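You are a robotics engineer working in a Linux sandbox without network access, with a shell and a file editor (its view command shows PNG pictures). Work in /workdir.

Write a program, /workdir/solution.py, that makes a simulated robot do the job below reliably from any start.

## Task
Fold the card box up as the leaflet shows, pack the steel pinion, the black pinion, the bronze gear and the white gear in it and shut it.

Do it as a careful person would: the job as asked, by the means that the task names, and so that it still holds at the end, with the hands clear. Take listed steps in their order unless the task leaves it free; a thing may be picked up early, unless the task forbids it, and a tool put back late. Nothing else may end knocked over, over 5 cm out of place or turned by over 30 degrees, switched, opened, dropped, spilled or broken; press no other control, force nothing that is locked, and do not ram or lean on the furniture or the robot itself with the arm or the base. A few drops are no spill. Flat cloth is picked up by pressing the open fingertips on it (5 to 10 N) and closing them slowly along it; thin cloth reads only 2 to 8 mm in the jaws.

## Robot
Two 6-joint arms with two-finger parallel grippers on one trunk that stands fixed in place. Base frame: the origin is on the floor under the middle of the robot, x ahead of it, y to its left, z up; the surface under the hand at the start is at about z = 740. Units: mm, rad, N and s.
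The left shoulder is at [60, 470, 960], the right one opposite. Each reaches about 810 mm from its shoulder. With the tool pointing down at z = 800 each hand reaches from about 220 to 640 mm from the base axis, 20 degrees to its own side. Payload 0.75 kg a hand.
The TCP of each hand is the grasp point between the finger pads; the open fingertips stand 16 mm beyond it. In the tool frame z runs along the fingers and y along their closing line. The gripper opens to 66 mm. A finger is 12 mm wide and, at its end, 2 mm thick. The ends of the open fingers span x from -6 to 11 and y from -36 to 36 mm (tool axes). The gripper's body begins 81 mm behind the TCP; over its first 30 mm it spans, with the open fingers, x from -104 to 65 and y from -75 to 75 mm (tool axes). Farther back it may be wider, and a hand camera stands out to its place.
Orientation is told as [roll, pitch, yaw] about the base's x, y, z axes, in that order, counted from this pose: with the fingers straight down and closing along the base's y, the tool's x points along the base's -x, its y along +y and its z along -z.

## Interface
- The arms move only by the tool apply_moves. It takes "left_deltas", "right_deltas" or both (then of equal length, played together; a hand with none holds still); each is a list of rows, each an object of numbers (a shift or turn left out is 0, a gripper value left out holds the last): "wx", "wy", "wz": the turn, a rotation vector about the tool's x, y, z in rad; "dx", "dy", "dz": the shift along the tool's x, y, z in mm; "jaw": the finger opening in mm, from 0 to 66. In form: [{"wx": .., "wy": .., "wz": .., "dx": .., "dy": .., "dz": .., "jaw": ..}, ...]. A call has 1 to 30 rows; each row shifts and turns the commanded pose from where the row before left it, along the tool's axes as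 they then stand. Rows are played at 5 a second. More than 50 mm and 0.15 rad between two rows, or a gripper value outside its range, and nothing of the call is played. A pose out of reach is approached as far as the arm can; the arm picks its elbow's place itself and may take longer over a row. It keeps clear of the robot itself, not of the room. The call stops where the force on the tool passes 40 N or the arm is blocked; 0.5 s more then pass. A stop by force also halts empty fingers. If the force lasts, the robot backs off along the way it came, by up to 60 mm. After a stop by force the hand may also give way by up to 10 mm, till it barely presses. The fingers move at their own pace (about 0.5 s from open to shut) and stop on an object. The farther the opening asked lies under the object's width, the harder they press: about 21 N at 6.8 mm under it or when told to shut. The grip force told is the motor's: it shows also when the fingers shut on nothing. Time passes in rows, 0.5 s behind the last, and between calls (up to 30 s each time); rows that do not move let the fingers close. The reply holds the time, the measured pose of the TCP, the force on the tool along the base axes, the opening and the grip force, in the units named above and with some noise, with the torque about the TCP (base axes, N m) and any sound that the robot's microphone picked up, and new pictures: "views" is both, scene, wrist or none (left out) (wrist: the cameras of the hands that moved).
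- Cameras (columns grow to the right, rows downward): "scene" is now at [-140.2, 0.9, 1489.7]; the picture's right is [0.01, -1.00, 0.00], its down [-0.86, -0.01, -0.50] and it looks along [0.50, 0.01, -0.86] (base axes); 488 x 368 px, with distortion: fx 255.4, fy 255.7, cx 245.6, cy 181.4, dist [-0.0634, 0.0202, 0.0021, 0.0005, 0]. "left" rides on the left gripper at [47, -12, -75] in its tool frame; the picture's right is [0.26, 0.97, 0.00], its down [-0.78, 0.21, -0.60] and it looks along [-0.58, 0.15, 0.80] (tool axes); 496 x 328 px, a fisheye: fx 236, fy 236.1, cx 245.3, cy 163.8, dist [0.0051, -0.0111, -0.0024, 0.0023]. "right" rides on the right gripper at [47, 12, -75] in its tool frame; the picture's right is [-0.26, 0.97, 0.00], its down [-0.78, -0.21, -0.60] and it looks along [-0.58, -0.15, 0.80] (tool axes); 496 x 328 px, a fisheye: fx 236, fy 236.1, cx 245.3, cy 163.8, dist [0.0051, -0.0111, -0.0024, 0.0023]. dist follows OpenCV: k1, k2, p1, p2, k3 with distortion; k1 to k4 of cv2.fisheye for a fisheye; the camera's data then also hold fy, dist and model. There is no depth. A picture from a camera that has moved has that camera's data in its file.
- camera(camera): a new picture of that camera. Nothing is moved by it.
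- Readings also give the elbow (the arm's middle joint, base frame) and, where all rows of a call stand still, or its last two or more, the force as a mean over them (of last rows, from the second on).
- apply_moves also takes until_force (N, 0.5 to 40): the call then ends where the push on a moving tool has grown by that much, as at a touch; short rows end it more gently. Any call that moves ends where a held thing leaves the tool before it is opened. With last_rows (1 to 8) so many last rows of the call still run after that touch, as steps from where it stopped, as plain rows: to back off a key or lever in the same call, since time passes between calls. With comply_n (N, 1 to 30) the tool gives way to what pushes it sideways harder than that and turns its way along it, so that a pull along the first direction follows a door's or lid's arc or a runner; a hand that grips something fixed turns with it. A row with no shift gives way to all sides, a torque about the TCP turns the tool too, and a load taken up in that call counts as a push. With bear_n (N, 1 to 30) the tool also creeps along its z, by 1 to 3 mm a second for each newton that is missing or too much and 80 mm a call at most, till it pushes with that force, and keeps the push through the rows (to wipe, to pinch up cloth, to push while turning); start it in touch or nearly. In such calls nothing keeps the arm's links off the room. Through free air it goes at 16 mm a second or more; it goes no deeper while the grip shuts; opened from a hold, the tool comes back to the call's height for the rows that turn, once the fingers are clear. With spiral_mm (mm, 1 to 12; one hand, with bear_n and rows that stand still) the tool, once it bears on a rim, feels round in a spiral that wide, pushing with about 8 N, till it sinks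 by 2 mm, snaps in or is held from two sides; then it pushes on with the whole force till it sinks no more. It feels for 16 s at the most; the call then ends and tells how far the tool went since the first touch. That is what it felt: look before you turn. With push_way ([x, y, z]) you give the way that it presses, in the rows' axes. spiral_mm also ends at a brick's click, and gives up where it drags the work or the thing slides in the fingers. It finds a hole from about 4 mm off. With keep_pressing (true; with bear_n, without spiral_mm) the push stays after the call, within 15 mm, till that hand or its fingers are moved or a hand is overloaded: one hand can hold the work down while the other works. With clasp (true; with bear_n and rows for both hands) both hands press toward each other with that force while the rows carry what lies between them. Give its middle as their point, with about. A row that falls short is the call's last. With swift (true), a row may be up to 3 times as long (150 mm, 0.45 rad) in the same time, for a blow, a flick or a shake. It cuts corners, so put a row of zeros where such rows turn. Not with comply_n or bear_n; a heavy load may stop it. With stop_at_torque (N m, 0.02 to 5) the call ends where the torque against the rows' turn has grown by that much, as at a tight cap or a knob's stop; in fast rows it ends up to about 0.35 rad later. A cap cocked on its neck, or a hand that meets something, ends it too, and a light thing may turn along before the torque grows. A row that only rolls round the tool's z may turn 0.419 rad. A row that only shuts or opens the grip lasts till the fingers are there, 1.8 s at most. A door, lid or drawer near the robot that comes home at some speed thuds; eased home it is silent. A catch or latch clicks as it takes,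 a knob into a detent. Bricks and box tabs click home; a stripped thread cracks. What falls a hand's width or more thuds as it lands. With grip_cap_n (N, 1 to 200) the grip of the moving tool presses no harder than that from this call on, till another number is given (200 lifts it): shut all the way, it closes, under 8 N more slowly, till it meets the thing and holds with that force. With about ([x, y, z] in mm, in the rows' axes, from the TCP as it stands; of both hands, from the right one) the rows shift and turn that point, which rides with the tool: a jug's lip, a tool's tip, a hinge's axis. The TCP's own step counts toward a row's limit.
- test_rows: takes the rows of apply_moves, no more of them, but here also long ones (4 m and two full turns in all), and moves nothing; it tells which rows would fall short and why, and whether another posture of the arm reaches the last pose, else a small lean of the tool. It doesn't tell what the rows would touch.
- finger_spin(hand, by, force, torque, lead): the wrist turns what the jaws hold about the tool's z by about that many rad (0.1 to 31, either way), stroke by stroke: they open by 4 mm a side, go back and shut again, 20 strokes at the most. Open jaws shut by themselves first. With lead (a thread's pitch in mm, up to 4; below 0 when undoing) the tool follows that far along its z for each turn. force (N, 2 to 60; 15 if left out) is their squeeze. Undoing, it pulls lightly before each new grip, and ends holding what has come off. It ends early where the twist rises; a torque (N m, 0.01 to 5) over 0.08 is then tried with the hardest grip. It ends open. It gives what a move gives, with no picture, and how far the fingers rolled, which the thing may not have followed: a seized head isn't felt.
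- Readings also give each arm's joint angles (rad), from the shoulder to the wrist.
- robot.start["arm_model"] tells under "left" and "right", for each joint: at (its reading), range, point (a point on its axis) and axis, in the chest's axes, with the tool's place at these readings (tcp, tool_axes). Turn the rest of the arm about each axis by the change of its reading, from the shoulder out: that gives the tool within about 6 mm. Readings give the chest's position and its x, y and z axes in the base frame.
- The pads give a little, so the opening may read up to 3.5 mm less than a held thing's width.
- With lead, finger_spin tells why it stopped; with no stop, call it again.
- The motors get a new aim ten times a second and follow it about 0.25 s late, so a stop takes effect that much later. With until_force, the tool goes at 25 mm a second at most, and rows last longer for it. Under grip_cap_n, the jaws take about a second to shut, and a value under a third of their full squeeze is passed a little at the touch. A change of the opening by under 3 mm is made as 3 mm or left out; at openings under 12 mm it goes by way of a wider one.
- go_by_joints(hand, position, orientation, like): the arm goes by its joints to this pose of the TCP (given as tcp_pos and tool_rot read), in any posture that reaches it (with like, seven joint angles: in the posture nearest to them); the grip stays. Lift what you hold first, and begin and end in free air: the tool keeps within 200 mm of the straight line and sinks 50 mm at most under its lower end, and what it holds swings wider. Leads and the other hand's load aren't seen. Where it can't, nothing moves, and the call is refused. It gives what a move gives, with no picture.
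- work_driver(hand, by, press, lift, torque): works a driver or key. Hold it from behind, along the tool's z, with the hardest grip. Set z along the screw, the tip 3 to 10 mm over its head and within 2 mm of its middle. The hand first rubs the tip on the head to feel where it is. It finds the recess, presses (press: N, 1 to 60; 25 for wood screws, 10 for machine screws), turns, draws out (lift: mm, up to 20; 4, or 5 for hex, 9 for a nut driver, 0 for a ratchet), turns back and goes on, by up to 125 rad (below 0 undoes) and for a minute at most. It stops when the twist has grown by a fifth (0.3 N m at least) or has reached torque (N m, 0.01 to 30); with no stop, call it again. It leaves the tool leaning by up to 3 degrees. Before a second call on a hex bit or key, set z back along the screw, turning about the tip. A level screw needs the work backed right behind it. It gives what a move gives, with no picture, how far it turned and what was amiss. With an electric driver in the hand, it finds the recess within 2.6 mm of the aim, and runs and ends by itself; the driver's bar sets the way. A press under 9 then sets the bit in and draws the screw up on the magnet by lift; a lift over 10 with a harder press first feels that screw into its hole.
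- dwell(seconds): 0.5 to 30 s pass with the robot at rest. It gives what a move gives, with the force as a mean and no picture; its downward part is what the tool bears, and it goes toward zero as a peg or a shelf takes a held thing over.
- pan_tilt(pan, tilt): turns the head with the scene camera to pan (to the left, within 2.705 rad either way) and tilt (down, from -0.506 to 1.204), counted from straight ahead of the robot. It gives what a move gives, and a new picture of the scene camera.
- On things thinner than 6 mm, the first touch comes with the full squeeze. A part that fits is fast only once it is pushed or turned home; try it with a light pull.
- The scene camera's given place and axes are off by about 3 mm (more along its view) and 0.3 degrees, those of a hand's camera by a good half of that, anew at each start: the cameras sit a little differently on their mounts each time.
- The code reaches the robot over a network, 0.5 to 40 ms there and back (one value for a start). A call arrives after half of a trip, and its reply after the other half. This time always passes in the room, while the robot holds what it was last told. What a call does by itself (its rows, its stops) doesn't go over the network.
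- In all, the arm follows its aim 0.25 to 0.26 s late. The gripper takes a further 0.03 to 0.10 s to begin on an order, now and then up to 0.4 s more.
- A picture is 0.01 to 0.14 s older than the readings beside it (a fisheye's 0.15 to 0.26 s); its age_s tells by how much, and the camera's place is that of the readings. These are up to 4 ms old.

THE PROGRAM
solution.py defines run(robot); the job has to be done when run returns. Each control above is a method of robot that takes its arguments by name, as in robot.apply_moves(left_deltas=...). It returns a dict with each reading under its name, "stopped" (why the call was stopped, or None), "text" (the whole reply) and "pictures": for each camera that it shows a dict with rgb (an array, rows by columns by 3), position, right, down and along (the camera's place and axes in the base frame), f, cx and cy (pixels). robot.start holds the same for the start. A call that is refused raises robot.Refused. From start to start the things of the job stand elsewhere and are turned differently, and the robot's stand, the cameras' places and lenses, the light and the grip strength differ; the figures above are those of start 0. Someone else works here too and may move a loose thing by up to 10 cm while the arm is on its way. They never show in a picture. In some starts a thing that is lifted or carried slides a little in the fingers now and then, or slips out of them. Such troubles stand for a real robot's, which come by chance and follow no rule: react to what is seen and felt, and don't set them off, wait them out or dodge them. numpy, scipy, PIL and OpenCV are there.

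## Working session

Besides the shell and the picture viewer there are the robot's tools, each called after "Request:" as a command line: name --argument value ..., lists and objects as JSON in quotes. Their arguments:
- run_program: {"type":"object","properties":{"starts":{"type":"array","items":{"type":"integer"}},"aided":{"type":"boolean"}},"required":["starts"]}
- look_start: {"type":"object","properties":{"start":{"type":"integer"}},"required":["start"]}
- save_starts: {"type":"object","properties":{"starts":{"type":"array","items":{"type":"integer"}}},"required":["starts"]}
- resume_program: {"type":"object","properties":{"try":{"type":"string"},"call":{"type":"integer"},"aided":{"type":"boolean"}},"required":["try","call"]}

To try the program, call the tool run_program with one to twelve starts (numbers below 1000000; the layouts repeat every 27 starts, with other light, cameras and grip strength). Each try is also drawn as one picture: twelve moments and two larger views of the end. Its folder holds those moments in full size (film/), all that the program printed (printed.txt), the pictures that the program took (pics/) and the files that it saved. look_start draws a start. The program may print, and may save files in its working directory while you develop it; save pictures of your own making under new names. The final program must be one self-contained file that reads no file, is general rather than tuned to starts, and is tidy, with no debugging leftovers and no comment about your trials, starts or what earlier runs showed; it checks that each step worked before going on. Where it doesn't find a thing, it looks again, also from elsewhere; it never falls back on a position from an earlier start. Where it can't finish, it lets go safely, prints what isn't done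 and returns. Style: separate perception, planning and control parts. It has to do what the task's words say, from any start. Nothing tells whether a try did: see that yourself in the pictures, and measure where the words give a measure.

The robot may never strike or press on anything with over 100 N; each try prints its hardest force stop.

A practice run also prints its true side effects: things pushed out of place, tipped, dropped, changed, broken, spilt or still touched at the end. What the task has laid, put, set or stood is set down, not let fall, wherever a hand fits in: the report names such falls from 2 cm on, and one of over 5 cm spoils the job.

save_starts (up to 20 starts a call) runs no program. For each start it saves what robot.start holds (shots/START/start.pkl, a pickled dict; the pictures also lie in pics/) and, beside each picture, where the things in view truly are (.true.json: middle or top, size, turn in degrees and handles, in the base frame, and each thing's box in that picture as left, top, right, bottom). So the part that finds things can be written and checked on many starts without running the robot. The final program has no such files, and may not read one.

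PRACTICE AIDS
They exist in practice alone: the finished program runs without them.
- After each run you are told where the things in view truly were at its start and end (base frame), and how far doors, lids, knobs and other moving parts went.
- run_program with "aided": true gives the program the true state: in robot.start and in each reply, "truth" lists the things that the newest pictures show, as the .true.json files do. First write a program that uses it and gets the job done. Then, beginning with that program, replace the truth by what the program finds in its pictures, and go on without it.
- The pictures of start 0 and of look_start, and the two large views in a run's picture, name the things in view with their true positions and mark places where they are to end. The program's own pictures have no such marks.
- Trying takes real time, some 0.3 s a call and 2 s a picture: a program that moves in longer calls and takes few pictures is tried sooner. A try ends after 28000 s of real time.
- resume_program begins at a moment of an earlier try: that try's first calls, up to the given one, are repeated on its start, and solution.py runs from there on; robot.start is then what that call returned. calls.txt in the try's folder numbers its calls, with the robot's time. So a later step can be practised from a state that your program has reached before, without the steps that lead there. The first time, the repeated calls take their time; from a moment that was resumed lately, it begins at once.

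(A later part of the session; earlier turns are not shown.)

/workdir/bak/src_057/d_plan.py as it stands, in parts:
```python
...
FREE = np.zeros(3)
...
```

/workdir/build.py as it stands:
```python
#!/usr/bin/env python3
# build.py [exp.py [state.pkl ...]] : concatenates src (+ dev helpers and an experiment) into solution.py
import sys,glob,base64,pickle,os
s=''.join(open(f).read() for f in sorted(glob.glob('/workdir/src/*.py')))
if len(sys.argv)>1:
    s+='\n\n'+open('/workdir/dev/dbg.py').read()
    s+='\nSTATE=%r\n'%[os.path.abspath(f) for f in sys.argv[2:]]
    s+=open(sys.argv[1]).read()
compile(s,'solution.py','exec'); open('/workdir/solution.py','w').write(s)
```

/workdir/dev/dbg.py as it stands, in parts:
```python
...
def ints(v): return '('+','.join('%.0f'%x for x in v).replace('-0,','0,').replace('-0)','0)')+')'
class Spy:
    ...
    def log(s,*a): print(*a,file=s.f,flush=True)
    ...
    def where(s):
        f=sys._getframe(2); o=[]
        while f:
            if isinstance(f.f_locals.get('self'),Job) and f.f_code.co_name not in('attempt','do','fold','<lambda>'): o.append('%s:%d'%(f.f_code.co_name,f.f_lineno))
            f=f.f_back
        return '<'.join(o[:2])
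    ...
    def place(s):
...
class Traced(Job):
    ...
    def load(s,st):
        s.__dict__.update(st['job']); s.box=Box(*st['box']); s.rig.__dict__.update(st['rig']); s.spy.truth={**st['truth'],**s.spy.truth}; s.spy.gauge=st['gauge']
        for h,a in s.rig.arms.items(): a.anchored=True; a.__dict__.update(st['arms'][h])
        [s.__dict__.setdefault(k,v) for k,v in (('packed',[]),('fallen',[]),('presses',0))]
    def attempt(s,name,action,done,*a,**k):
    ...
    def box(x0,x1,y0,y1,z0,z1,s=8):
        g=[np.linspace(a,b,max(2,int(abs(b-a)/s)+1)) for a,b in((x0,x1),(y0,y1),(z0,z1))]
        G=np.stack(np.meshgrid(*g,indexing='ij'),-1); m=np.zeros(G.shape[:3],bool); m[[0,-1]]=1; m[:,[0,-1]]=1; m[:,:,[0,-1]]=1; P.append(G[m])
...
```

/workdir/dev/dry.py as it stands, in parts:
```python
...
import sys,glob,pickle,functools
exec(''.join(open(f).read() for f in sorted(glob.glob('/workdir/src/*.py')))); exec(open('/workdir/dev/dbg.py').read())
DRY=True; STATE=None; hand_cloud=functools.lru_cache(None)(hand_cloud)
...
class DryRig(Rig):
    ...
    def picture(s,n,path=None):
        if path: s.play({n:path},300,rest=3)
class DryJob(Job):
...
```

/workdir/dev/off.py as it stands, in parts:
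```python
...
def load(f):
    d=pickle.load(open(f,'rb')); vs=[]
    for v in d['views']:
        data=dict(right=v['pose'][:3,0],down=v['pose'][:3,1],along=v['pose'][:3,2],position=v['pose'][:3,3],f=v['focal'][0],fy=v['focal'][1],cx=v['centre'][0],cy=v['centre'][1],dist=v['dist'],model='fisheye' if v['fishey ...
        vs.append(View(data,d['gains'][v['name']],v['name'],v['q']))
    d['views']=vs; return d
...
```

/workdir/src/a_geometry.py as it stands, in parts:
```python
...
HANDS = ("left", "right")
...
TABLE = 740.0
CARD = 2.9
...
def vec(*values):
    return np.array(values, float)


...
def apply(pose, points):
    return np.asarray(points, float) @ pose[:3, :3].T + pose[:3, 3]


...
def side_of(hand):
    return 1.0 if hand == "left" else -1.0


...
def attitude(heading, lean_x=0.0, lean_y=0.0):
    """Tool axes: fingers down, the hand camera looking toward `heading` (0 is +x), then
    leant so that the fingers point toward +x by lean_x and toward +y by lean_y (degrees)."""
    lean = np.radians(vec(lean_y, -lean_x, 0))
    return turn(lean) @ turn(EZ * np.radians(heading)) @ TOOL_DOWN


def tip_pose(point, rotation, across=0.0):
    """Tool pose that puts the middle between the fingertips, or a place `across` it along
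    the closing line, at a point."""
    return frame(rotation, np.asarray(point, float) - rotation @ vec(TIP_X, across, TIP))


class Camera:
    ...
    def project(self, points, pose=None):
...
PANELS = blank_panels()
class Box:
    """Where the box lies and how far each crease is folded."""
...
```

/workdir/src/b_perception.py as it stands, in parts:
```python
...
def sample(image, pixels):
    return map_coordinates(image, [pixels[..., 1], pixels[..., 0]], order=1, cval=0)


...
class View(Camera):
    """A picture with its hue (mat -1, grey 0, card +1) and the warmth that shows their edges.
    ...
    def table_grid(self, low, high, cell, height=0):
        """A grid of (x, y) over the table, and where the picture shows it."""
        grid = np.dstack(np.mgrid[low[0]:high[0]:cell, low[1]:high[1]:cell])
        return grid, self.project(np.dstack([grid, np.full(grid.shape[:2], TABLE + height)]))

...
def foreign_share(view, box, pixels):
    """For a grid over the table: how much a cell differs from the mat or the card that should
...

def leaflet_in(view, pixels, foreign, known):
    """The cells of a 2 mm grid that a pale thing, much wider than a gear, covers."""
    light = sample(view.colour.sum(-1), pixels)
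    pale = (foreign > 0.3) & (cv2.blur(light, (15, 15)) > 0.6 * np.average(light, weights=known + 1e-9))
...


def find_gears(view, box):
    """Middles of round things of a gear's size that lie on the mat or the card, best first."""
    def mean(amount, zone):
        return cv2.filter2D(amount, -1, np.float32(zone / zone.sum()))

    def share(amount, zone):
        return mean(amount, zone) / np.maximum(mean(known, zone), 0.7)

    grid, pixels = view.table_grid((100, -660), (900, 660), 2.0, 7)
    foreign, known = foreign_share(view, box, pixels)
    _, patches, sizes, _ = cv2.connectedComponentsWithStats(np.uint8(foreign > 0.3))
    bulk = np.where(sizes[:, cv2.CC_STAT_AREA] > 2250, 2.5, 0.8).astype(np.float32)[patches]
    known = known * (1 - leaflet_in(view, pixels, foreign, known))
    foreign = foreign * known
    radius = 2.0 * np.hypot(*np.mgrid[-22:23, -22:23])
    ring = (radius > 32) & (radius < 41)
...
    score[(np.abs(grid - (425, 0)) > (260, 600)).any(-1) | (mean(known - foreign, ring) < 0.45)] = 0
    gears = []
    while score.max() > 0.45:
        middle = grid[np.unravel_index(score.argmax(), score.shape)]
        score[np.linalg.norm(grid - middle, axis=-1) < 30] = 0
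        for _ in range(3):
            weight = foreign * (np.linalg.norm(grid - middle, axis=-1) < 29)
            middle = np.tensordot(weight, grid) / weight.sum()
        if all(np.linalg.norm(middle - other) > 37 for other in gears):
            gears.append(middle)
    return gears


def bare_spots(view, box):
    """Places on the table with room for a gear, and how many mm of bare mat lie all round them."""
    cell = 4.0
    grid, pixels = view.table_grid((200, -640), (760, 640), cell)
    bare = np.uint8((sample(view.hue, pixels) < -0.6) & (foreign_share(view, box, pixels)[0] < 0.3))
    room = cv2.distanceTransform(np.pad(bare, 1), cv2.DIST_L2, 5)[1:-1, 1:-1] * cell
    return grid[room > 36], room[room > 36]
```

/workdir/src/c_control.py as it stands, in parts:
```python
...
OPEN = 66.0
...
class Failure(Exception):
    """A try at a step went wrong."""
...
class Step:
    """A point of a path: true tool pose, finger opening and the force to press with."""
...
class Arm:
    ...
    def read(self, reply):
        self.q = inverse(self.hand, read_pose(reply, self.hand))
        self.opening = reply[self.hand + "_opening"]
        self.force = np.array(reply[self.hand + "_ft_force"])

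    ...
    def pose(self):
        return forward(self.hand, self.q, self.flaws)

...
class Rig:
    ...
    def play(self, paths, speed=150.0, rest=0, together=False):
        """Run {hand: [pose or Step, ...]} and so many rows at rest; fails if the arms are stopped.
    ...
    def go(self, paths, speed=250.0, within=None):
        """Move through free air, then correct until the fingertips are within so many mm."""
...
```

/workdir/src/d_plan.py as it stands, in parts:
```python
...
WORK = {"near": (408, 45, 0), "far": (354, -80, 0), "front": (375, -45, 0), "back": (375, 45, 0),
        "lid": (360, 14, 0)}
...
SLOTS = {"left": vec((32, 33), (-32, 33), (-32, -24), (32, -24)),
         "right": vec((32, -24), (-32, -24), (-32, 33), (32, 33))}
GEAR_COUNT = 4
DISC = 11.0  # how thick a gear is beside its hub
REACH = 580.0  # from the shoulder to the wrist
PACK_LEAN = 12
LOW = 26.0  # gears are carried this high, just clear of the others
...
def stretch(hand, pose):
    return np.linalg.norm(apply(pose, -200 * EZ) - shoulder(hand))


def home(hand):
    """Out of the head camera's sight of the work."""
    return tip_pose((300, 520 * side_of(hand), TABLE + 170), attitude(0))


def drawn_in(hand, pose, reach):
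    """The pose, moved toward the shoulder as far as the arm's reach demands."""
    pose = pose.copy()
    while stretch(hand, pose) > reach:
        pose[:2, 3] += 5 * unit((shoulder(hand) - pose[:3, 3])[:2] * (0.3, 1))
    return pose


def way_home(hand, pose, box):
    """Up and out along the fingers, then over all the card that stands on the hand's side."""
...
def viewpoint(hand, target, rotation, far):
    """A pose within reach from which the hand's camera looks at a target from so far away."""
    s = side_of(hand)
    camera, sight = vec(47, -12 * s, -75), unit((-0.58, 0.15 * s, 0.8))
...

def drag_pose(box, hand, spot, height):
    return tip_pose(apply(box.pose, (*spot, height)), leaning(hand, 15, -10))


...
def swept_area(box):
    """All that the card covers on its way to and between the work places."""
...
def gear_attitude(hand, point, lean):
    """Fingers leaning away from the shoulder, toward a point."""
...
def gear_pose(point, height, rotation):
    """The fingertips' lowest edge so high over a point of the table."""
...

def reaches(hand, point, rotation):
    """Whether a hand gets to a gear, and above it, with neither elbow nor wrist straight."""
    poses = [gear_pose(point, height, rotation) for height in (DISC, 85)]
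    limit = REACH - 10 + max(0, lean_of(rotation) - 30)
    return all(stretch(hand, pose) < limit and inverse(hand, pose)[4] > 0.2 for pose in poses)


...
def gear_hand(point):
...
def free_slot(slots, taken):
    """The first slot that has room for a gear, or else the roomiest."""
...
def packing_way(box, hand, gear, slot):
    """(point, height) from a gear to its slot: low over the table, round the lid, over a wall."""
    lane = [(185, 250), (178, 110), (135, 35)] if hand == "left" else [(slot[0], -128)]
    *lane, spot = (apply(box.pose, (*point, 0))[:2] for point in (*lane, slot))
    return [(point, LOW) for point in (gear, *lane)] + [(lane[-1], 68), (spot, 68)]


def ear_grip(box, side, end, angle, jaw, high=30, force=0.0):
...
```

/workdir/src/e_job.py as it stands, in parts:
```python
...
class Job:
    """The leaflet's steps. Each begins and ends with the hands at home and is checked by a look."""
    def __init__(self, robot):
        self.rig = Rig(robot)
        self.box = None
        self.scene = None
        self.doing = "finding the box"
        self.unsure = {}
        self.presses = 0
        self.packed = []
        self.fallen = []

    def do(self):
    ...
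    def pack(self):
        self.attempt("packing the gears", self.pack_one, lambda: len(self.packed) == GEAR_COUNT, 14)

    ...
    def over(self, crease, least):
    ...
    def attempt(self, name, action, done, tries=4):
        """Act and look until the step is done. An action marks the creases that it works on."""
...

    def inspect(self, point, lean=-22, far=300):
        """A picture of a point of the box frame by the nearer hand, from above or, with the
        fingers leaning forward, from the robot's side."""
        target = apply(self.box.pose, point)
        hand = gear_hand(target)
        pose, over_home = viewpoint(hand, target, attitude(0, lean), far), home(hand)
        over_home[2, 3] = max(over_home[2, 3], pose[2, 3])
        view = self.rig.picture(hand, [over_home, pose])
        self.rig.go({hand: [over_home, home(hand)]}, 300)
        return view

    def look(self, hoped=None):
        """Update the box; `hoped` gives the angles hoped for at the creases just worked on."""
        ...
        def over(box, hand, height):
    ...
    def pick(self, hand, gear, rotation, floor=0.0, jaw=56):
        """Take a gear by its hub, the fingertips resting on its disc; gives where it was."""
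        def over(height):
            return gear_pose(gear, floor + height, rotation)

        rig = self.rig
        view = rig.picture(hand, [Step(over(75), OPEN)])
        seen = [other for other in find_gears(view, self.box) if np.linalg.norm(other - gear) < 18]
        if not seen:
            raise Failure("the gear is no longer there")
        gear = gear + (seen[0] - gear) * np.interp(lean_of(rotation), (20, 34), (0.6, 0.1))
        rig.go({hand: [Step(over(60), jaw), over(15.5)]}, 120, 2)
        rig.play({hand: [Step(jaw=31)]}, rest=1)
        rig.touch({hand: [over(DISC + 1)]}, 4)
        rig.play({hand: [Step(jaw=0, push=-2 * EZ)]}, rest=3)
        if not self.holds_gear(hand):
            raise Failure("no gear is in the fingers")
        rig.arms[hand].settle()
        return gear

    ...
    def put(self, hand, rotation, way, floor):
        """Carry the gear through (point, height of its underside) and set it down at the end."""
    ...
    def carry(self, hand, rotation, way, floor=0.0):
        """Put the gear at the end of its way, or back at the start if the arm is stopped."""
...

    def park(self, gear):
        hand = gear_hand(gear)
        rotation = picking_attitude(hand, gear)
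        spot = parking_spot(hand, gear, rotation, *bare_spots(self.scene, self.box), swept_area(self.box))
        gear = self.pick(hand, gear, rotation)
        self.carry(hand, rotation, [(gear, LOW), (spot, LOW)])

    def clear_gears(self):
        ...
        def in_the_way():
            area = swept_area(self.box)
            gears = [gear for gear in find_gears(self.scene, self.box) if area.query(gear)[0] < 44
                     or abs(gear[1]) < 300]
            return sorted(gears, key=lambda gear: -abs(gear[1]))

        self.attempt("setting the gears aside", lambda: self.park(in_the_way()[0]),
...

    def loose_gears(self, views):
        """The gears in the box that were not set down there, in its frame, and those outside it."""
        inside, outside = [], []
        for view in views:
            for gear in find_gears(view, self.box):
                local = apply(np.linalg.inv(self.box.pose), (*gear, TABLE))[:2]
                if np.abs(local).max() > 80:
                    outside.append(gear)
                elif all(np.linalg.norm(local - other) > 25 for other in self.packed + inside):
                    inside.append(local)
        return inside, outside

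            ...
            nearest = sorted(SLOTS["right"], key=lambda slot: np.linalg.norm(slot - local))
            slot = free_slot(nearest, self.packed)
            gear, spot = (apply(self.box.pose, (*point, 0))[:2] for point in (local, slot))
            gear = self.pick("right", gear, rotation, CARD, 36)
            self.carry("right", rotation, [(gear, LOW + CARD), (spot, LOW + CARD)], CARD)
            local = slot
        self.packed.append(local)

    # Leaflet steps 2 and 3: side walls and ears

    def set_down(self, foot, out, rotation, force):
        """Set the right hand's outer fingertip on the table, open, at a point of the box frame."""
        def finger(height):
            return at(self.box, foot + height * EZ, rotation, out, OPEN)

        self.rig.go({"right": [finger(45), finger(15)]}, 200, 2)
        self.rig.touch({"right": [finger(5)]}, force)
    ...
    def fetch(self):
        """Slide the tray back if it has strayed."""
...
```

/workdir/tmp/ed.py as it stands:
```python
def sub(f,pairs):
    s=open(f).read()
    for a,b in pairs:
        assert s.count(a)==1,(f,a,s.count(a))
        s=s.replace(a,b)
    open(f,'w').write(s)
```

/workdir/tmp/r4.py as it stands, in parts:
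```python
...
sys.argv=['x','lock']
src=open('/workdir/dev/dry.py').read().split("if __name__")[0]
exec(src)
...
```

View /workdir/tmp/a.png

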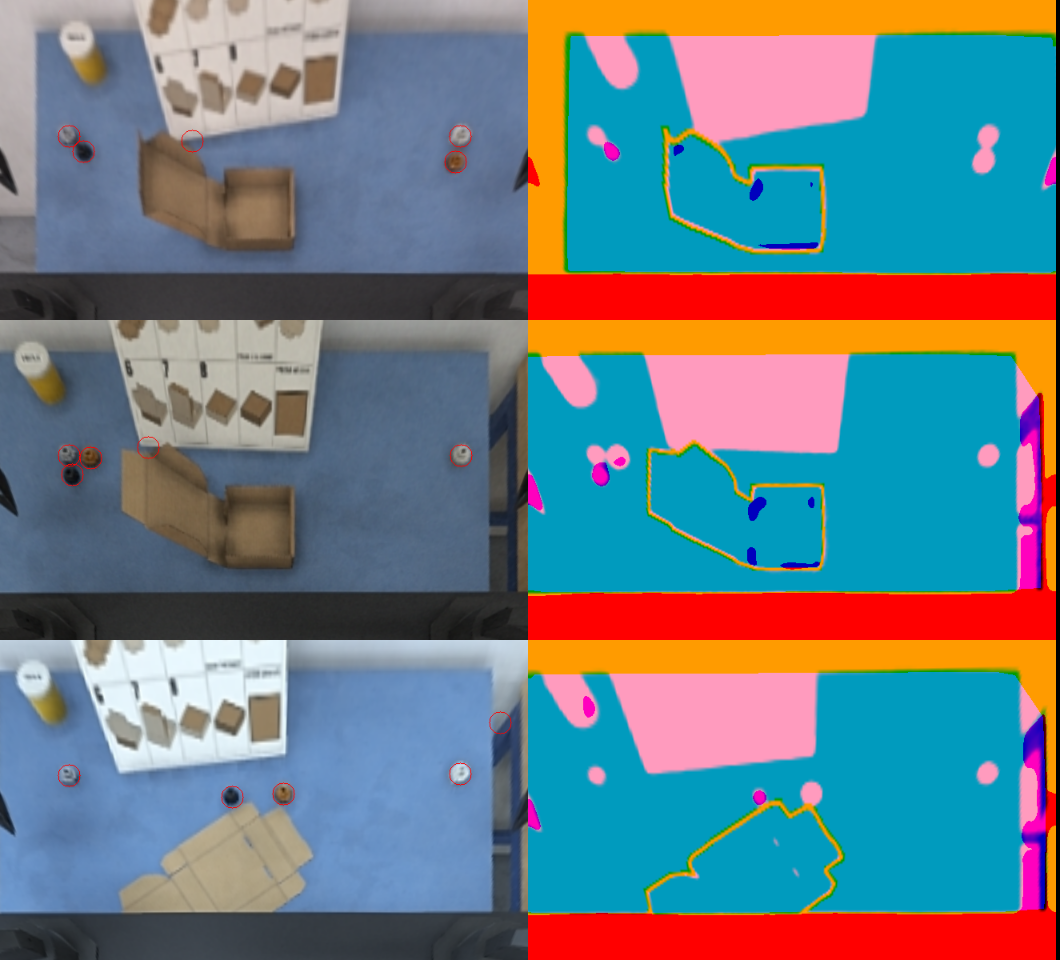

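```bash
cd /workdir && python - <<'EOF'
s=open('/workdir/src/b_perception.py').read()
a=s.index('def leaflet_in'); b=s.index('def bare_spots')
s=s[:a]+'''def leaflet_in(view, pixels, foreign, known):
    """The cells of a 2 mm grid that a pale thing, much wider than a gear, covers."""
    light = sample(view.colour.sum(-1), pixels)
    pale = (foreign > 0.3) & (cv2.blur(light, (15, 15)) > 0.6 * np.average(light, weights=known + 1e-9))
    return cv2.morphologyEx(np.uint8(pale), cv2.MORPH_OPEN, np.ones((25, 61)))


def roundness(foreign, known):
    """For each cell of a 2 mm grid, how well a gear's disc with free ground round it fits there."""
    def mean(amount, zone):
        return cv2.filter2D(amount * known, -1, np.float32(zone / zone.sum()))

    def share(amount, zone):
        return mean(amount, zone) / np.maximum(mean(1, zone), 0.7)

    _, patches, sizes, _ = cv2.connectedComponentsWithStats(np.uint8(foreign > 0.3))
    bulk = np.where(sizes[:, cv2.CC_STAT_AREA] > 2250, 2.5, 0.8).astype(np.float32)[patches]
    radius = 2.0 * np.hypot(*np.mgrid[-22:23, -22:23])
    ring = (radius > 32) & (radius < 41)
    return (share(foreign, radius < 18) - share(foreign * bulk, ring)) * (mean(1 - foreign, ring) > 0.4)


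def find_gears(view, box):
    """Middles of round things of a gear's size that lie on the mat or the card, best first."""
    grid, pixels = view.table_grid((100, -660), (900, 660), 2.0, 7)
    foreign, known = foreign_share(view, box, pixels)
    beside = known * (1 - leaflet_in(view, pixels, foreign, known))
    score = np.maximum(roundness(foreign, known), roundness(foreign, beside) - MARGIN)
    score[(np.abs(grid - (425, 0)) > (260, 600)).any(-1)] = 0
    gears = []
    while score.max() > 0.45:
        middle = grid[np.unravel_index(score.argmax(), score.shape)]; SC.append((middle,score.max()))
        score[np.linalg.norm(grid - middle, axis=-1) < 30] = 0
        for _ in range(3):
            weight = foreign * beside * (np.linalg.norm(grid - middle, axis=-1) < 29)
            middle = np.tensordot(weight, grid) / weight.sum()
        if all(np.linalg.norm(middle - other) > 37 for other in gears):
            gears.append(middle)
    return gears


'''+s[b:]
open('/workdir/src/b_perception.py','w').write(s)
EOF
cat > tmp/g6.py <<'EOF'
exec(open('/workdir/dev/off.py').read())
MARGIN=0; SC=[]
def sc(p): return max([s for m,s in SC if np.linalg.norm(m-p)<22]+[0])
for f,p in (('066_start115/look_481',(547,179)),('066_start115/look_442',(547,165)),('066_start11/look_456',(580,290)),('066_start11/look_417',(590,300)),('065_start314/look_084',(690,-590)),('067_start63/look_459',(588,311)),('065_start229/look_466',(587,260)),('065_start229/look_466',(575,-251)),('069_start336/look_441',(590,310))):
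    d=load('runs/%s.pkl'%f); b=Box(d['place'],{**d['before'][1],**d['true']}); SC.clear(); find_gears(d['views'][0],b); print(f,'%.2f'%sc(p))
rng=np.random.default_rng(0); out={}
for r in sorted(glob.glob('runs/067_start*'))+sorted(glob.glob('runs/070_start*')):
    d=load(sorted(glob.glob(r+'/look_*.pkl'))[0]); v=d['views'][0]; b=Box(d['place']); g0=find_gears(v,b)
    grid,pixels=v.table_grid((100,-660),(900,660),2.0,7); fo,kn=foreign_share(v,b,pixels); L=leaflet_in(v,pixels,fo,kn)*(kn>0.5)*(np.abs(grid[...,1])<330)*(grid[...,0]>500)*(grid[...,0]<700)
    cols=np.flatnonzero(L.any(0))
    for name,p in d['gears'].items():
        p=min(g0,key=lambda g:np.linalg.norm(g-p[:2]))
        c=rng.choice(cols[10:-10]); edge=grid[np.flatnonzero(L[:,c])[0],c]; R={'st':21,'bl':18,'br':22,'wh':26}[name[:2]]
        q=edge-(R+rng.uniform(-5,2),0)
        if min(np.linalg.norm(q-g) for g in g0)<60: continue
        a,t=v.project((*p,747)),v.project((*q,747)); M=np.float32([[1,0,t[0]-a[0]],[0,1,t[1]-a[1]]])
        m=np.zeros(v.rgb.shape[:2],np.float32); ang=np.linspace(0,2*np.pi,30); poly=v.project(np.c_[p[0]+2+(R+3)*np.cos(ang),p[1]+R*np.sin(ang),np.full(30,747)])
        cv2.fillPoly(m,[np.int32(poly*8)],1,shift=3); m=cv2.warpAffine(m,M,m.shape[::-1])[...,None]; im=v.rgb*(1-m)+m*cv2.warpAffine(v.rgb,M,m.shape[1::-1])
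        data=dict(right=v.pose[:3,0],down=v.pose[:3,1],along=v.pose[:3,2],position=v.pose[:3,3],f=v.focal[0],fy=v.focal[1],cx=v.centre[0],cy=v.centre[1],dist=v.dist,rgb=im.astype(np.uint8))
        SC.clear(); G=find_gears(View(data,d['gains']['scene'],'scene'),b); e=min(G,key=lambda g:np.linalg.norm(g-q))-q
        out.setdefault(name,[]).append('%.2f%s'%(sc(q),ints(e)))
for k,v in out.items(): print(k,*v)
EOF
python tmp/g6.py
```

```text
066_start115/look_481 0.52
066_start115/look_442 0.49
066_start11/look_456 0.47
066_start11/look_417 0.88
065_start314/look_084 0.46
067_start63/look_459 0.74
065_start229/look_466 0.90
065_start229/look_466 0.80
069_start336/look_441 0.54
steel pinion 0.97(-3,0) 0.98(-1,0) 0.97(-3,0) 0.98(-3,0) 0.97(0,0) 0.98(-2,0) 0.97(-2,0) 0.96(0,-0) 0.97(-3,0) 0.97(0,0) 0.98(0,-0) 0.86(1,-0)
black pinion 0.96(-2,1) 0.85(0,0) 0.87(0,0) 0.93(-1,-0) 0.86(-2,-1) 0.84(1,0) 0.90(-1,-1) 0.88(0,0) 0.87(-1,-0) 0.85(-1,-0) 0.78(1,1) 0.94(-1,-1) 0.96(-2,-0) 0.82(1,0) 0.90(-1,0)
bronze gear 0.97(-1,-0) 0.99(-1,0) 0.98(-3,1) 0.94(-2,-0) 0.97(-3,-1) 0.59(-4,0) 0.97(-4,-1) 0.88(-1,0) 0.95(-3,-1) 0.97(-3,-1) 0.89(-3,-1) 0.96(-5,-1) 0.97(-3,-0)
white gear 0.97(0,0) 0.93(-1,-0) 0.90(0,-1) 0.94(-2,-1) 0.80(-2,-1) 0.96(-2,-0) 0.93(0,-0) 0.85(0,-0) 0.96(-1,0) 0.94(0,0)
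```

```bash
cd /workdir && cp bak/src_071/b_perception.py src/b_perception.py && python - <<'EOF'
exec(open('/workdir/tmp/ed.py').read())
s=open('/workdir/src/b_perception.py').read()
a=s.index('def find_gears'); b=s.index('def bare_spots')
s=s[:a]+'''def leaflet_in(view, pixels, foreign, known):
    """The cells of a 2 mm grid that a pale thing, much wider than a gear, covers."""
    light = sample(view.colour.sum(-1), pixels)
    pale = (foreign > 0.3) & (cv2.blur(light, (15, 15)) > 0.6 * np.average(light, weights=known + 1e-9))
    return cv2.morphologyEx(np.uint8(pale), cv2.MORPH_OPEN, np.ones((25, 61)))


def find_gears(view, box, eager=False):
    """Middles of round things of a gear's size that lie on the mat or the card, best first.
    An eager search also finds those that touch the leaflet, but may take its corners for gears."""
    def mean(amount, zone):
        return cv2.filter2D(amount, -1, np.float32(zone / zone.sum()))

    def share(amount, zone):
        return mean(amount, zone) / np.maximum(mean(known, zone), 0.7)

    cell = 2.0
    grid, pixels = view.table_grid((100, -660), (900, 660), cell, 7)
    foreign, known = foreign_share(view, box, pixels)
    _, patches, sizes, _ = cv2.connectedComponentsWithStats(np.uint8(foreign > 0.3))
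    bulk = np.where(sizes[:, cv2.CC_STAT_AREA] * cell ** 2 > 9000, 2.5, 0.8).astype(np.float32)[patches]
    if eager:
        known = known * (1 - leaflet_in(view, pixels, foreign, known))
    foreign = foreign * known
    radius = np.hypot(*np.mgrid[-22:23, -22:23]) * cell
    ring = (radius > 32) & (radius < 41)
    score = share(foreign, radius < 18) - share(foreign * bulk, ring)
    score[(np.abs(grid - (425, 0)) > (260, 600)).any(-1) | (mean(known - foreign, ring) < 0.35)] = 0
    gears = []
    while score.max() > 0.45:
        middle = grid[np.unravel_index(score.argmax(), score.shape)]
        score[np.linalg.norm(grid - middle, axis=-1) < 30] = 0
        for _ in range(3):
            weight = foreign * (np.linalg.norm(grid - middle, axis=-1) < 29)
            middle = np.tensordot(weight, grid) / weight.sum()
        if all(np.linalg.norm(middle - other) > 37 for other in gears):
            gears.append(middle)
    return gears


'''+s[b:]
open('/workdir/src/b_perception.py','w').write(s)
sub('/workdir/src/d_plan.py',[
('''def drag_pose(box''','''def search_pose(box, hand):
    """From here the hand's camera sees into the tray and behind it, where the head cannot."""
    s = side_of(hand)
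    return tip_pose(apply(box.pose, (130, 40 + 280 * s, 250)), attitude(-90 * s, 0, -15 * s))


def drag_pose(box''')])
sub('/workdir/src/e_job.py',[
("        self.fallen = []\n","        self.tried = []\n"),
('''        hand = gear_hand(target)
        pose, over_home = viewpoint(hand, target, attitude(0, lean), far), home(hand)
        over_home[2, 3]''','''        hand = gear_hand(target)
        return self.peek(hand, viewpoint(hand, target, attitude(0, lean), 300))

    def peek(self, hand, pose):
        over_home = home(hand)
        over_home[2, 3]'''),
("def inspect(self, point, lean=-22, far=300):","def inspect(self, point, lean=-22):"),
('''        view = rig.picture(hand, [Step(over(75), OPEN)])
        seen = [other for other in find_gears(view, self.box) if np.linalg.norm(other - gear) < 18]
''','''        view = rig.picture(hand, [Step(drawn_in(hand, over(150), REACH), OPEN), over(75)])
        seen = [other for eager in (False, True) for other in find_gears(view, self.box, eager)
                if np.linalg.norm(other - gear) < 18]
'''),
('''    def park(self, gear):
        hand = gear_hand(gear)
''','''    def tries_at(self, point):
        return sum(np.linalg.norm(point - other) < 20 for other in self.tried)

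    def park(self, gear):
        self.tried.append(gear)
        hand = gear_hand(gear)
'''),
('''            area = swept_area(self.box)
            gears = [gear for gear in find_gears(self.scene, self.box) if area.query(gear)[0] < 44
                     or abs(gear[1]) < 300]
            return sorted(gears, key=lambda gear: -abs(gear[1]))
''','''            area, gears = swept_area(self.box), find_gears(self.scene, self.box)
            if len(gears) < GEAR_COUNT:
                gears = find_gears(self.scene, self.box, eager=True)[:GEAR_COUNT]
            return sorted((gear for gear in gears if self.tries_at(gear) < 3
                           and (area.query(gear)[0] < 44 or abs(gear[1]) < 300)),
                          key=lambda gear: -abs(gear[1]))
'''),
])
s=open('/workdir/src/e_job.py').read()
a=s.index('    def loose_gears'); b=s.index('    # Leaflet steps 2 and 3')
s=s[:a]+'''    def in_box_frame(self, gear):
        return apply(np.linalg.inv(self.box.pose), (*gear, TABLE))[:2]

    def in_tray(self, gear):
        return np.abs(self.in_box_frame(gear)).max() < 80

    def next_gear(self):
        """A gear that is not packed yet. Where the head sees none that is worth a try, the hands look."""
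        def loose(gears):
            return sorted((gear for gear in gears if not self.in_tray(gear) or all(
                np.linalg.norm(self.in_box_frame(gear) - other) > 25 for other in self.packed)),
                key=lambda gear: (self.tries_at(gear), abs(gear[1])))

        gears = loose(find_gears(self.scene, self.box))
        if not gears or self.tries_at(gears[0]) > 1:
            gears += find_gears(self.scene, self.box, eager=True)
            for hand in HANDS:
                seen = find_gears(self.peek(hand, search_pose(self.box, hand)), self.box)
                gears += [gear for gear in seen if np.linalg.norm(self.in_box_frame(gear)) < 400]
            gears = loose(gears)
        if not gears:
            raise Failure("no gear is in sight")
        return gears[0]

    def pack_one(self):
        self.fetch()
        gear = self.next_gear()
        if self.in_tray(gear):
            return self.reseat(gear)
        hand = gear_hand(gear)
        rotation = gear_attitude(hand, self.box.place[:2], PACK_LEAN)
        if not reaches(hand, gear, rotation):
            return self.park(gear)
        self.tried.append(gear)
        slot = free_slot(SLOTS[hand], self.packed)
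        gear = self.pick(hand, gear, rotation)
        self.carry(hand, rotation, packing_way(self.box, hand, gear, slot), CARD)
        self.packed.append(slot)

    def reseat(self, gear):
        """Set a gear that has slipped into the box properly in a slot, if the fingers have room."""
        slot = self.in_box_frame(gear)
        if self.tries_at(gear) < 2 and np.abs(slot - (0, 3)).max() < 43:
            self.tried.append(gear)
            rotation = gear_attitude("right", self.box.place[:2], PACK_LEAN)
            nearest = sorted(SLOTS["right"], key=lambda other: np.linalg.norm(other - slot))
            slot = free_slot(nearest, self.packed)
            way = self.pick("right", gear, rotation, CARD, 36), apply(self.box.pose, (*slot, 0))[:2]
            self.carry("right", rotation, [(point, LOW + CARD) for point in way], CARD)
        self.packed.append(slot)

'''+s[b:]
open('/workdir/src/e_job.py','w').write(s)
EOF
sed -n 78,120p dev/dry.py; cat dev/inject.py
```

```text
        J.rig.go({h:[home(h)]},300)
    J.fold()
    for g in ((540,400),(500,-420),(540,330),(550,-330)):
        g=vec(*g); find_gears=lambda v,b:[g]; J.loose_gears=lambda v:([],[g]); J.rig.gear=True; J.packed=getattr(J,'packed',[])
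        J.attempt("packing",J.pack_one,None)
    J.rig.gear=False; J.close(); print('t %.0f calls %d'%(J.rig.time,J.rig.calls))

# spoil first tries on purpose, to exercise the retry branches
USED=set(); GROUP=[None]
def once(k):
    first=k not in USED; USED.add(k); return first
def tuck_flap_(job):
    first=once('tuck')
    if first and GROUP[0] in (0,2): raise Failure('INJECTED before tuck')
    Job.tuck_flap(job)
    if first and GROUP[0]==1: raise Failure('INJECTED after tuck')
Traced.tuck_flap=tuck_flap_
play0=Rig.play
def play_(rig,paths,*a,**k):
    if GROUP[0]==2 and k.get('together') and sys._getframe(1).f_code.co_name=='roll_front' and once('roll'): raise Failure('INJECTED before pull')
    return play0(rig,paths,*a,**k)
Rig.play=play_
def script(job):
    GROUP[0]=2
    print('group',GROUP[0]); job.spy.log('group',GROUP[0])
    if STATE: job.look(); job.fold(); job.pack(); job.close()
    else: job.do()
def GROUP_ONE(job): return int(abs(job.rig.reply['left_tcp_pos'][1]*10))%2
```

```bash
cd /workdir && python - <<'EOF'
exec(open('/workdir/tmp/ed.py').read())
sub('/workdir/src/e_job.py',[
("self.pack_one, lambda: len(self.packed) == GEAR_COUNT, 14)","self.pack_one, self.is_packed, 16)"),
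('''    def next_gear(self):''','''    def is_packed(self):
        return len(self.packed) >= GEAR_COUNT and all(
            self.in_tray(gear) or self.tries_at(gear) > 1 for gear in find_gears(self.scene, self.box))

    def next_gear(self):''')])
sub('/workdir/dev/dry.py',[("find_gears=lambda v,b:[g]; J.loose_gears=lambda v:([],[g]);","find_gears=lambda v,b,eager=False:[g]; J.next_gear=lambda:g;")])
sub('/workdir/dev/dbg.py',[("('fallen',[])","('tried',[])")])
EOF
cat > tmp/r5.py <<'EOF'
__name__='x'; import sys; sys.argv=['x','']
exec(open('/workdir/dev/dry.py').read())
J=DryJob(); ang={n:90 for n in PANELS if n!='floor'}; ang.update({'back':36,'lid':7,'flap':61}); J.box=Box(WORK['lid'],ang)
J.doing='home'; J.rig.go({h:[home(h)] for h in HANDS})
def search():
    for h in HANDS: J.peek(h,search_pose(J.box,h))
J.attempt('search',search,None)
bare_spots=lambda v,b:(np.array([[560,460.],[560,-460.],[500,460.]]),np.array([70,70,70.]))
for g in ((540,190),(500,190),(570,64),(485,44),(475,-30),(340,-110),(380,20),(330,-15),(470,290),(380,330),(260,-150)):
    g=vec(*g); find_gears=lambda v,b,eager=False:[g]; J.next_gear=lambda:g; J.rig.gear=True; J.packed=[]
    J.attempt("packing %s"%g,J.pack_one,None)
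EOF
python tmp/r5.py; python dev/dry.py packing | tail -20
```

```text
search t 4 calls 1
packing [540. 190.] t 23 calls 5
   put:1332<carry:1338  | lB:fB=5
packing [500. 190.] t 47 calls 16
   pick:1306<pack_one:1410  | lt:Fl=3 lt:fW=1 lB:Fl=5 lB:fW=0
   pick:1312<pack_one:1410  | lB:Lid=0 lB:Fl=6 lB:fW=0
   pick:1313<pack_one:1410  | lB:Lid=7 lB:fW=0
   pick:1314<pack_one:1410  | lB:Lid=7 lB:fW=0
   pick:1315<pack_one:1410  | lB:Lid=8 lB:fW=0
   put:1328<carry:1338  | lB:Lid=2 lB:fW=0
   put:1332<carry:1338  | lB:fB=5
packing [570.  64.] t 71 calls 27
   pick:1306<park:1355 xmax 629 | lt:Fl=0
   pick:1312<park:1355 xmax 629 | 
   pick:1313<park:1355 xmax 629 | 
   pick:1314<park:1355 xmax 629 | 
   pick:1315<park:1355 xmax 629 | 
   put:1328<carry:1338 xmax 629 | 
packing [485.  44.] t 94 calls 38
   pick:1306<park:1355  | lt:Fl=0
   pick:1312<park:1355  | lt:fS=0 lB:fS=0
   pick:1313<park:1355  | lB:fS=1
   pick:1314<park:1355  | lB:fS=1
   pick:1315<park:1355  | lB:fS=9
   put:1328<carry:1338 xmax 639 | lB:fW=0 lB:Lid=5 lB:Fl=9
   put:1331<carry:1338 xmax 639 | 
   put:1332<carry:1338 xmax 639 | 
   put:1333<carry:1338 xmax 639 | 
   let_go:1259 xmax 639 | 
   let_go:1261 xmax 638 | 
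packing [475. -30.] t 116 calls 49
   pick:1312<park:1355  | rt:fS=0 rB:fS=0
   pick:1313<park:1355  | rt:fS=0 rB:fS=0
   pick:1314<park:1355  | rt:fS=0 rB:fS=0
   pick:1315<park:1355  | rB:fS=0
   put:1328<carry:1338 xmax 635 | 
   put:1331<carry:1338 xmax 635 | 
   put:1332<carry:1338 xmax 635 | 
   put:1333<carry:1338 xmax 635 | 
   let_go:1259 xmax 635 | 
   let_go:1261 xmax 634 | 
packing [ 340. -110.] t 139 calls 60
   pick:1312<pack_one:1410  | rB:Fr=6 rB:Rim=6 rB:nF=9
   pick:1314<pack_one:1410  | rB:Fr=10
   put:1332<carry:1338  | rB:In=10
packing [380.  20.] t 161 calls 71
packing [330. -15.] t 183 calls 82
   pick:1312<reseat:1422  | rB:Rim=7 rB:In=6 rB:nS=7
   pick:1313<reseat:1422  | rB:Rim=8 rB:In=7 rB:nS=8
   pick:1314<reseat:1422  | rB:Rim=6 rB:In=5 rB:nS=6
   put:1332<carry:1338  | rB:In=10 rB:nS=5
packing [470. 290.] t 205 calls 93
   pick:1306<pack_one:1410  | lB:Fl=0 lB:Lid=0 lB:fW=1
   pick:1312<pack_one:1410  | lB:Lid=0 lB:Fl=0 lB:fW=0
   pick:1313<pack_one:1410  | lB:Lid=0 lB:Fl=0 lB:fW=6
   pick:1314<pack_one:1410  | lB:Lid=0 lB:Fl=0 lB:fW=7
   pick:1315<pack_one:1410  | lB:Lid=0 lB:Fl=0 lB:fW=7
   put:1328<carry:1338  | lB:Lid=0 lB:Fl=0 lB:fW=0
   put:1332<carry:1338  | lB:fB=5
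packing [380. 330.] t 228 calls 104
   pick:1312<pack_one:1410  | lB:Fl=0 lB:Lid=1
   pick:1313<pack_one:1410  | lB:Lid=1 lB:Fl=0
   pick:1314<pack_one:1410  | lB:Lid=0 lB:Fl=0
   pick:1315<pack_one:1410  | lB:Lid=0 lB:Fl=0
   put:1328<carry:1338  | lB:Fl=0 lB:Lid=0 lB:fW=0
   put:1332<carry:1338  | lB:fB=5
packing [ 260. -150.] t 252 calls 115
   pick:1312<pack_one:1410 plate 13 q4 0.40-0.53 | 
   pick:1313<pack_one:1410 plate 13 q4 0.40-0.40 | 
   pick:1314<pack_one:1410 plate 12 q4 0.39-0.39 | 
   pick:1315<pack_one:1410 plate 12 q4 0.39-0.39 | 
   put:1332<carry:1338  | rB:In=10
raising the back wall t 588 calls 238
folding the near wing t 631 calls 253
folding the far wing t 690 calls 273
folding the flap t 741 calls 291
packing t 785 calls 309
   put:1332<carry:1338  | lB:fB=7
packing t 809 calls 320
   put:1332<carry:1338  | rB:In=10
packing t 832 calls 331
   put:1332<carry:1338  | lB:nS=5
packing t 857 calls 342
   pick:1306<pack_one:1410 xmax 624 | 
   pick:1312<pack_one:1410 xmax 624 | 
   pick:1313<pack_one:1410 xmax 624 | 
   pick:1314<pack_one:1410 xmax 624 | 
   pick:1315<pack_one:1410 xmax 624 | 
   put:1328<carry:1338 xmax 624 | 
   put:1332<carry:1338  | rB:In=10 rB:nS=5
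shutting the lid t 880 calls 353
t 939 calls 374
```

```bash
cd /workdir && cat > tmp/r6.py <<'EOF'
exec(open('/workdir/dev/off.py').read())
R=gear_attitude('left',vec(360,14),12)
for g in ((495,49),(485,44),(538,124),(545,264),(392,47)):
    print(g,[round(stretch('left',gear_pose(vec(*g),h,R))) for h in (11,37,79,85)],reaches('left',vec(*g),R))
EOF
python tmp/r6.py
```

```text
(495, 49) [568, 569, 573, 574] False
(485, 44) [565, 565, 569, 570] False
(538, 124) [555, 556, 559, 560] True
(545, 264) [496, 497, 501, 502] True
(392, 47) [500, 501, 505, 506] True
```

```bash
cd /workdir && python - <<'EOF'
exec(open('/workdir/tmp/ed.py').read())
sub('/workdir/src/d_plan.py',[
("def reaches(hand, point, rotation):","def reaches(hand, point, rotation, spare=10):"),
("limit = REACH - 10 + max","limit = REACH - spare + max"),
('''    *lane, spot = (apply(box.pose, (*point, 0))[:2] for point in (*lane, slot))
    return [(point, LOW) for point in (gear, *lane)] + [(lane[-1], 68), (spot, 68)]
''','''    *lane, spot = (apply(box.pose, (*point, 0))[:2] for point in (*lane, slot))
    way = [gear] + [point for point in lane[:-1] if point[1] < gear[1]] + lane[-1:]
    return [(point, LOW) for point in way] + [(way[-1], 68), (spot, 68)]
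''')])
sub('/workdir/src/e_job.py',[("        if not reaches(hand, gear, rotation):\n            return self.park(gear)","        if not reaches(hand, gear, rotation, 0):\n            return self.park(gear)")])
EOF
cat > dev/inject2.py <<'EOF'

# let gears go at points of their packing way, as slips would
MOST=9
DROPS={'left':[('lane',1),('lane',2),('tray',0)],'right':[('lane',1)]}
def put_(job,hand,rotation,way,floor):
    if 'packing' in job.doing and len(way)>3 and DROPS[hand]:
        kind,k=DROPS[hand].pop(0); rig=job.rig; rng=np.random.default_rng(int(abs(job.box.place[0])*1000))
        if kind=='tray': part=way+[(way[-1][0]+rng.uniform(-14,14,2),14)]
        else:
            low=[w for w in way if w[1]==LOW]; a,b=(low[-3],low[-2]) if hand=='left' and k==1 and len(low)>2 else (low[-2],low[-1]); i=[id(w) for w in way].index(id(a))
            part=way[:i+1]+[(a[0]+(b[0]-a[0])*rng.uniform(0.3,1.0)+rng.uniform(-8,8,2),12)]
        rig.go({hand:[Step(gear_pose(p,DISC+h,rotation),push=FREE) for p,h in part]},150)
        rig.play({hand:[Step(jaw=rig.arms[hand].opening+10)]},rest=2); job.spy.log('INJECTED drop',kind,part[-1][0])
        raise Failure('INJECTED drop')
    return Job.put(job,hand,rotation,way,floor)
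Traced.put=put_
EOF
cat > tmp/r7.py <<'EOF'
__name__='x'; import sys; sys.argv=['x','']
exec(open('/workdir/dev/dry.py').read()); exec(open('/workdir/dev/inject2.py').read()); DryJob.put=put_
J=DryJob(); ang={n:90 for n in PANELS if n!='floor'}; ang.update({'back':36,'lid':7,'flap':61}); J.box=Box(WORK['lid'],ang); J.spy.log=print
J.doing='home'; J.rig.go({h:[home(h)] for h in HANDS})
bare_spots=lambda v,b:(np.array([[560,460.],[560,-460.],[500,460.]]),np.array([70,70,70.]))
for g in ((560,460),(540,190),(495,49),(500,500),(560,-460),(392,-114)):
    g=vec(*g); find_gears=lambda v,b,eager=False:[g]; J.rig.gear=True; J.packed=[]
    J.attempt("packing %s"%g,J.pack_one,None)
find_gears=lambda v,b,eager=False:[]; J.attempt("packing none",J.pack_one,None); J.packed=[vec(0,0)]*4; print(J.is_packed())
EOF
python tmp/r7.py && ./build.py dev/inject2.py && echo built
```

```text
packing [560. 460.] t 4 calls 1
   pick:1307<pack_one:1411 xmax 633 | 
   pick:1313<pack_one:1411 xmax 633 | 
   pick:1314<pack_one:1411 xmax 633 | 
   pick:1315<pack_one:1411 xmax 633 | 
   pick:1316<pack_one:1411 xmax 633 | 
   carry:1339<pack_one:1412 xmax 633 | 
INJECTED drop lane [540.6 167.2]
FAILURE INJECTED drop
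packing [540. 190.] t 23 calls 10
INJECTED drop lane [508.2  72.9]
FAILURE INJECTED drop
   let_go:1262 reach 589 | 
packing [495.  49.] t 43 calls 19
   pick:1307<pack_one:1411  | lt:Fl=0
   pick:1313<pack_one:1411  | lB:fS=1
   pick:1314<pack_one:1411  | lB:fS=9
   pick:1315<pack_one:1411  | lB:fS=7
INJECTED drop tray [394.2  47.8]
FAILURE INJECTED drop
packing [500. 500.] t 63 calls 28
   put:1333<carry:1339  | lB:fB=5
packing [ 560. -460.] t 88 calls 39
   pick:1307<pack_one:1411 xmax 634 | 
   pick:1313<pack_one:1411 xmax 634 | 
   pick:1314<pack_one:1411 xmax 634 | 
   pick:1315<pack_one:1411 xmax 634 | 
   pick:1316<pack_one:1411 xmax 634 | 
   carry:1339<pack_one:1412 xmax 634 | 
INJECTED drop lane [ 442.2 -214.7]
FAILURE INJECTED drop
packing [ 392. -114.] t 106 calls 48
   pick:1313<pack_one:1411  | rB:Fr=9 rB:Rim=9
   put:1333<carry:1339  | rB:In=10
packing none t 128 calls 59
FAILURE no gear is in sight
True
built
```

```bash
cd /workdir && python - <<'EOF'
exec(open('/workdir/tmp/ed.py').read())
sub('/workdir/src/e_job.py',[("[Step(drawn_in(hand, over(150), REACH), OPEN), over(75)])","[*way_home(hand, over(75), self.box)[2::-1], over(75)])")])
EOF
python tmp/r7.py | grep -v "xmax 63. | $" && ./build.py dev/inject2.py && echo built
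```

```text
packing [560. 460.] t 4 calls 1
INJECTED drop lane [540.6 167.2]
FAILURE INJECTED drop
packing [540. 190.] t 23 calls 10
INJECTED drop lane [508.2  72.9]
FAILURE INJECTED drop
   let_go:1262 reach 589 | 
packing [495.  49.] t 44 calls 19
   pick:1307<pack_one:1411 reach 590 | 
   pick:1313<pack_one:1411  | lB:fS=1
   pick:1314<pack_one:1411  | lB:fS=9
   pick:1315<pack_one:1411  | lB:fS=7
INJECTED drop tray [394.2  47.8]
FAILURE INJECTED drop
packing [500. 500.] t 65 calls 28
   put:1333<carry:1339  | lB:fB=5
packing [ 560. -460.] t 90 calls 39
INJECTED drop lane [ 442.2 -214.7]
FAILURE INJECTED drop
packing [ 392. -114.] t 108 calls 48
   pick:1313<pack_one:1411  | rB:Fr=9 rB:Rim=9
   put:1333<carry:1339  | rB:In=10
packing none t 130 calls 59
FAILURE no gear is in sight
True
built
```

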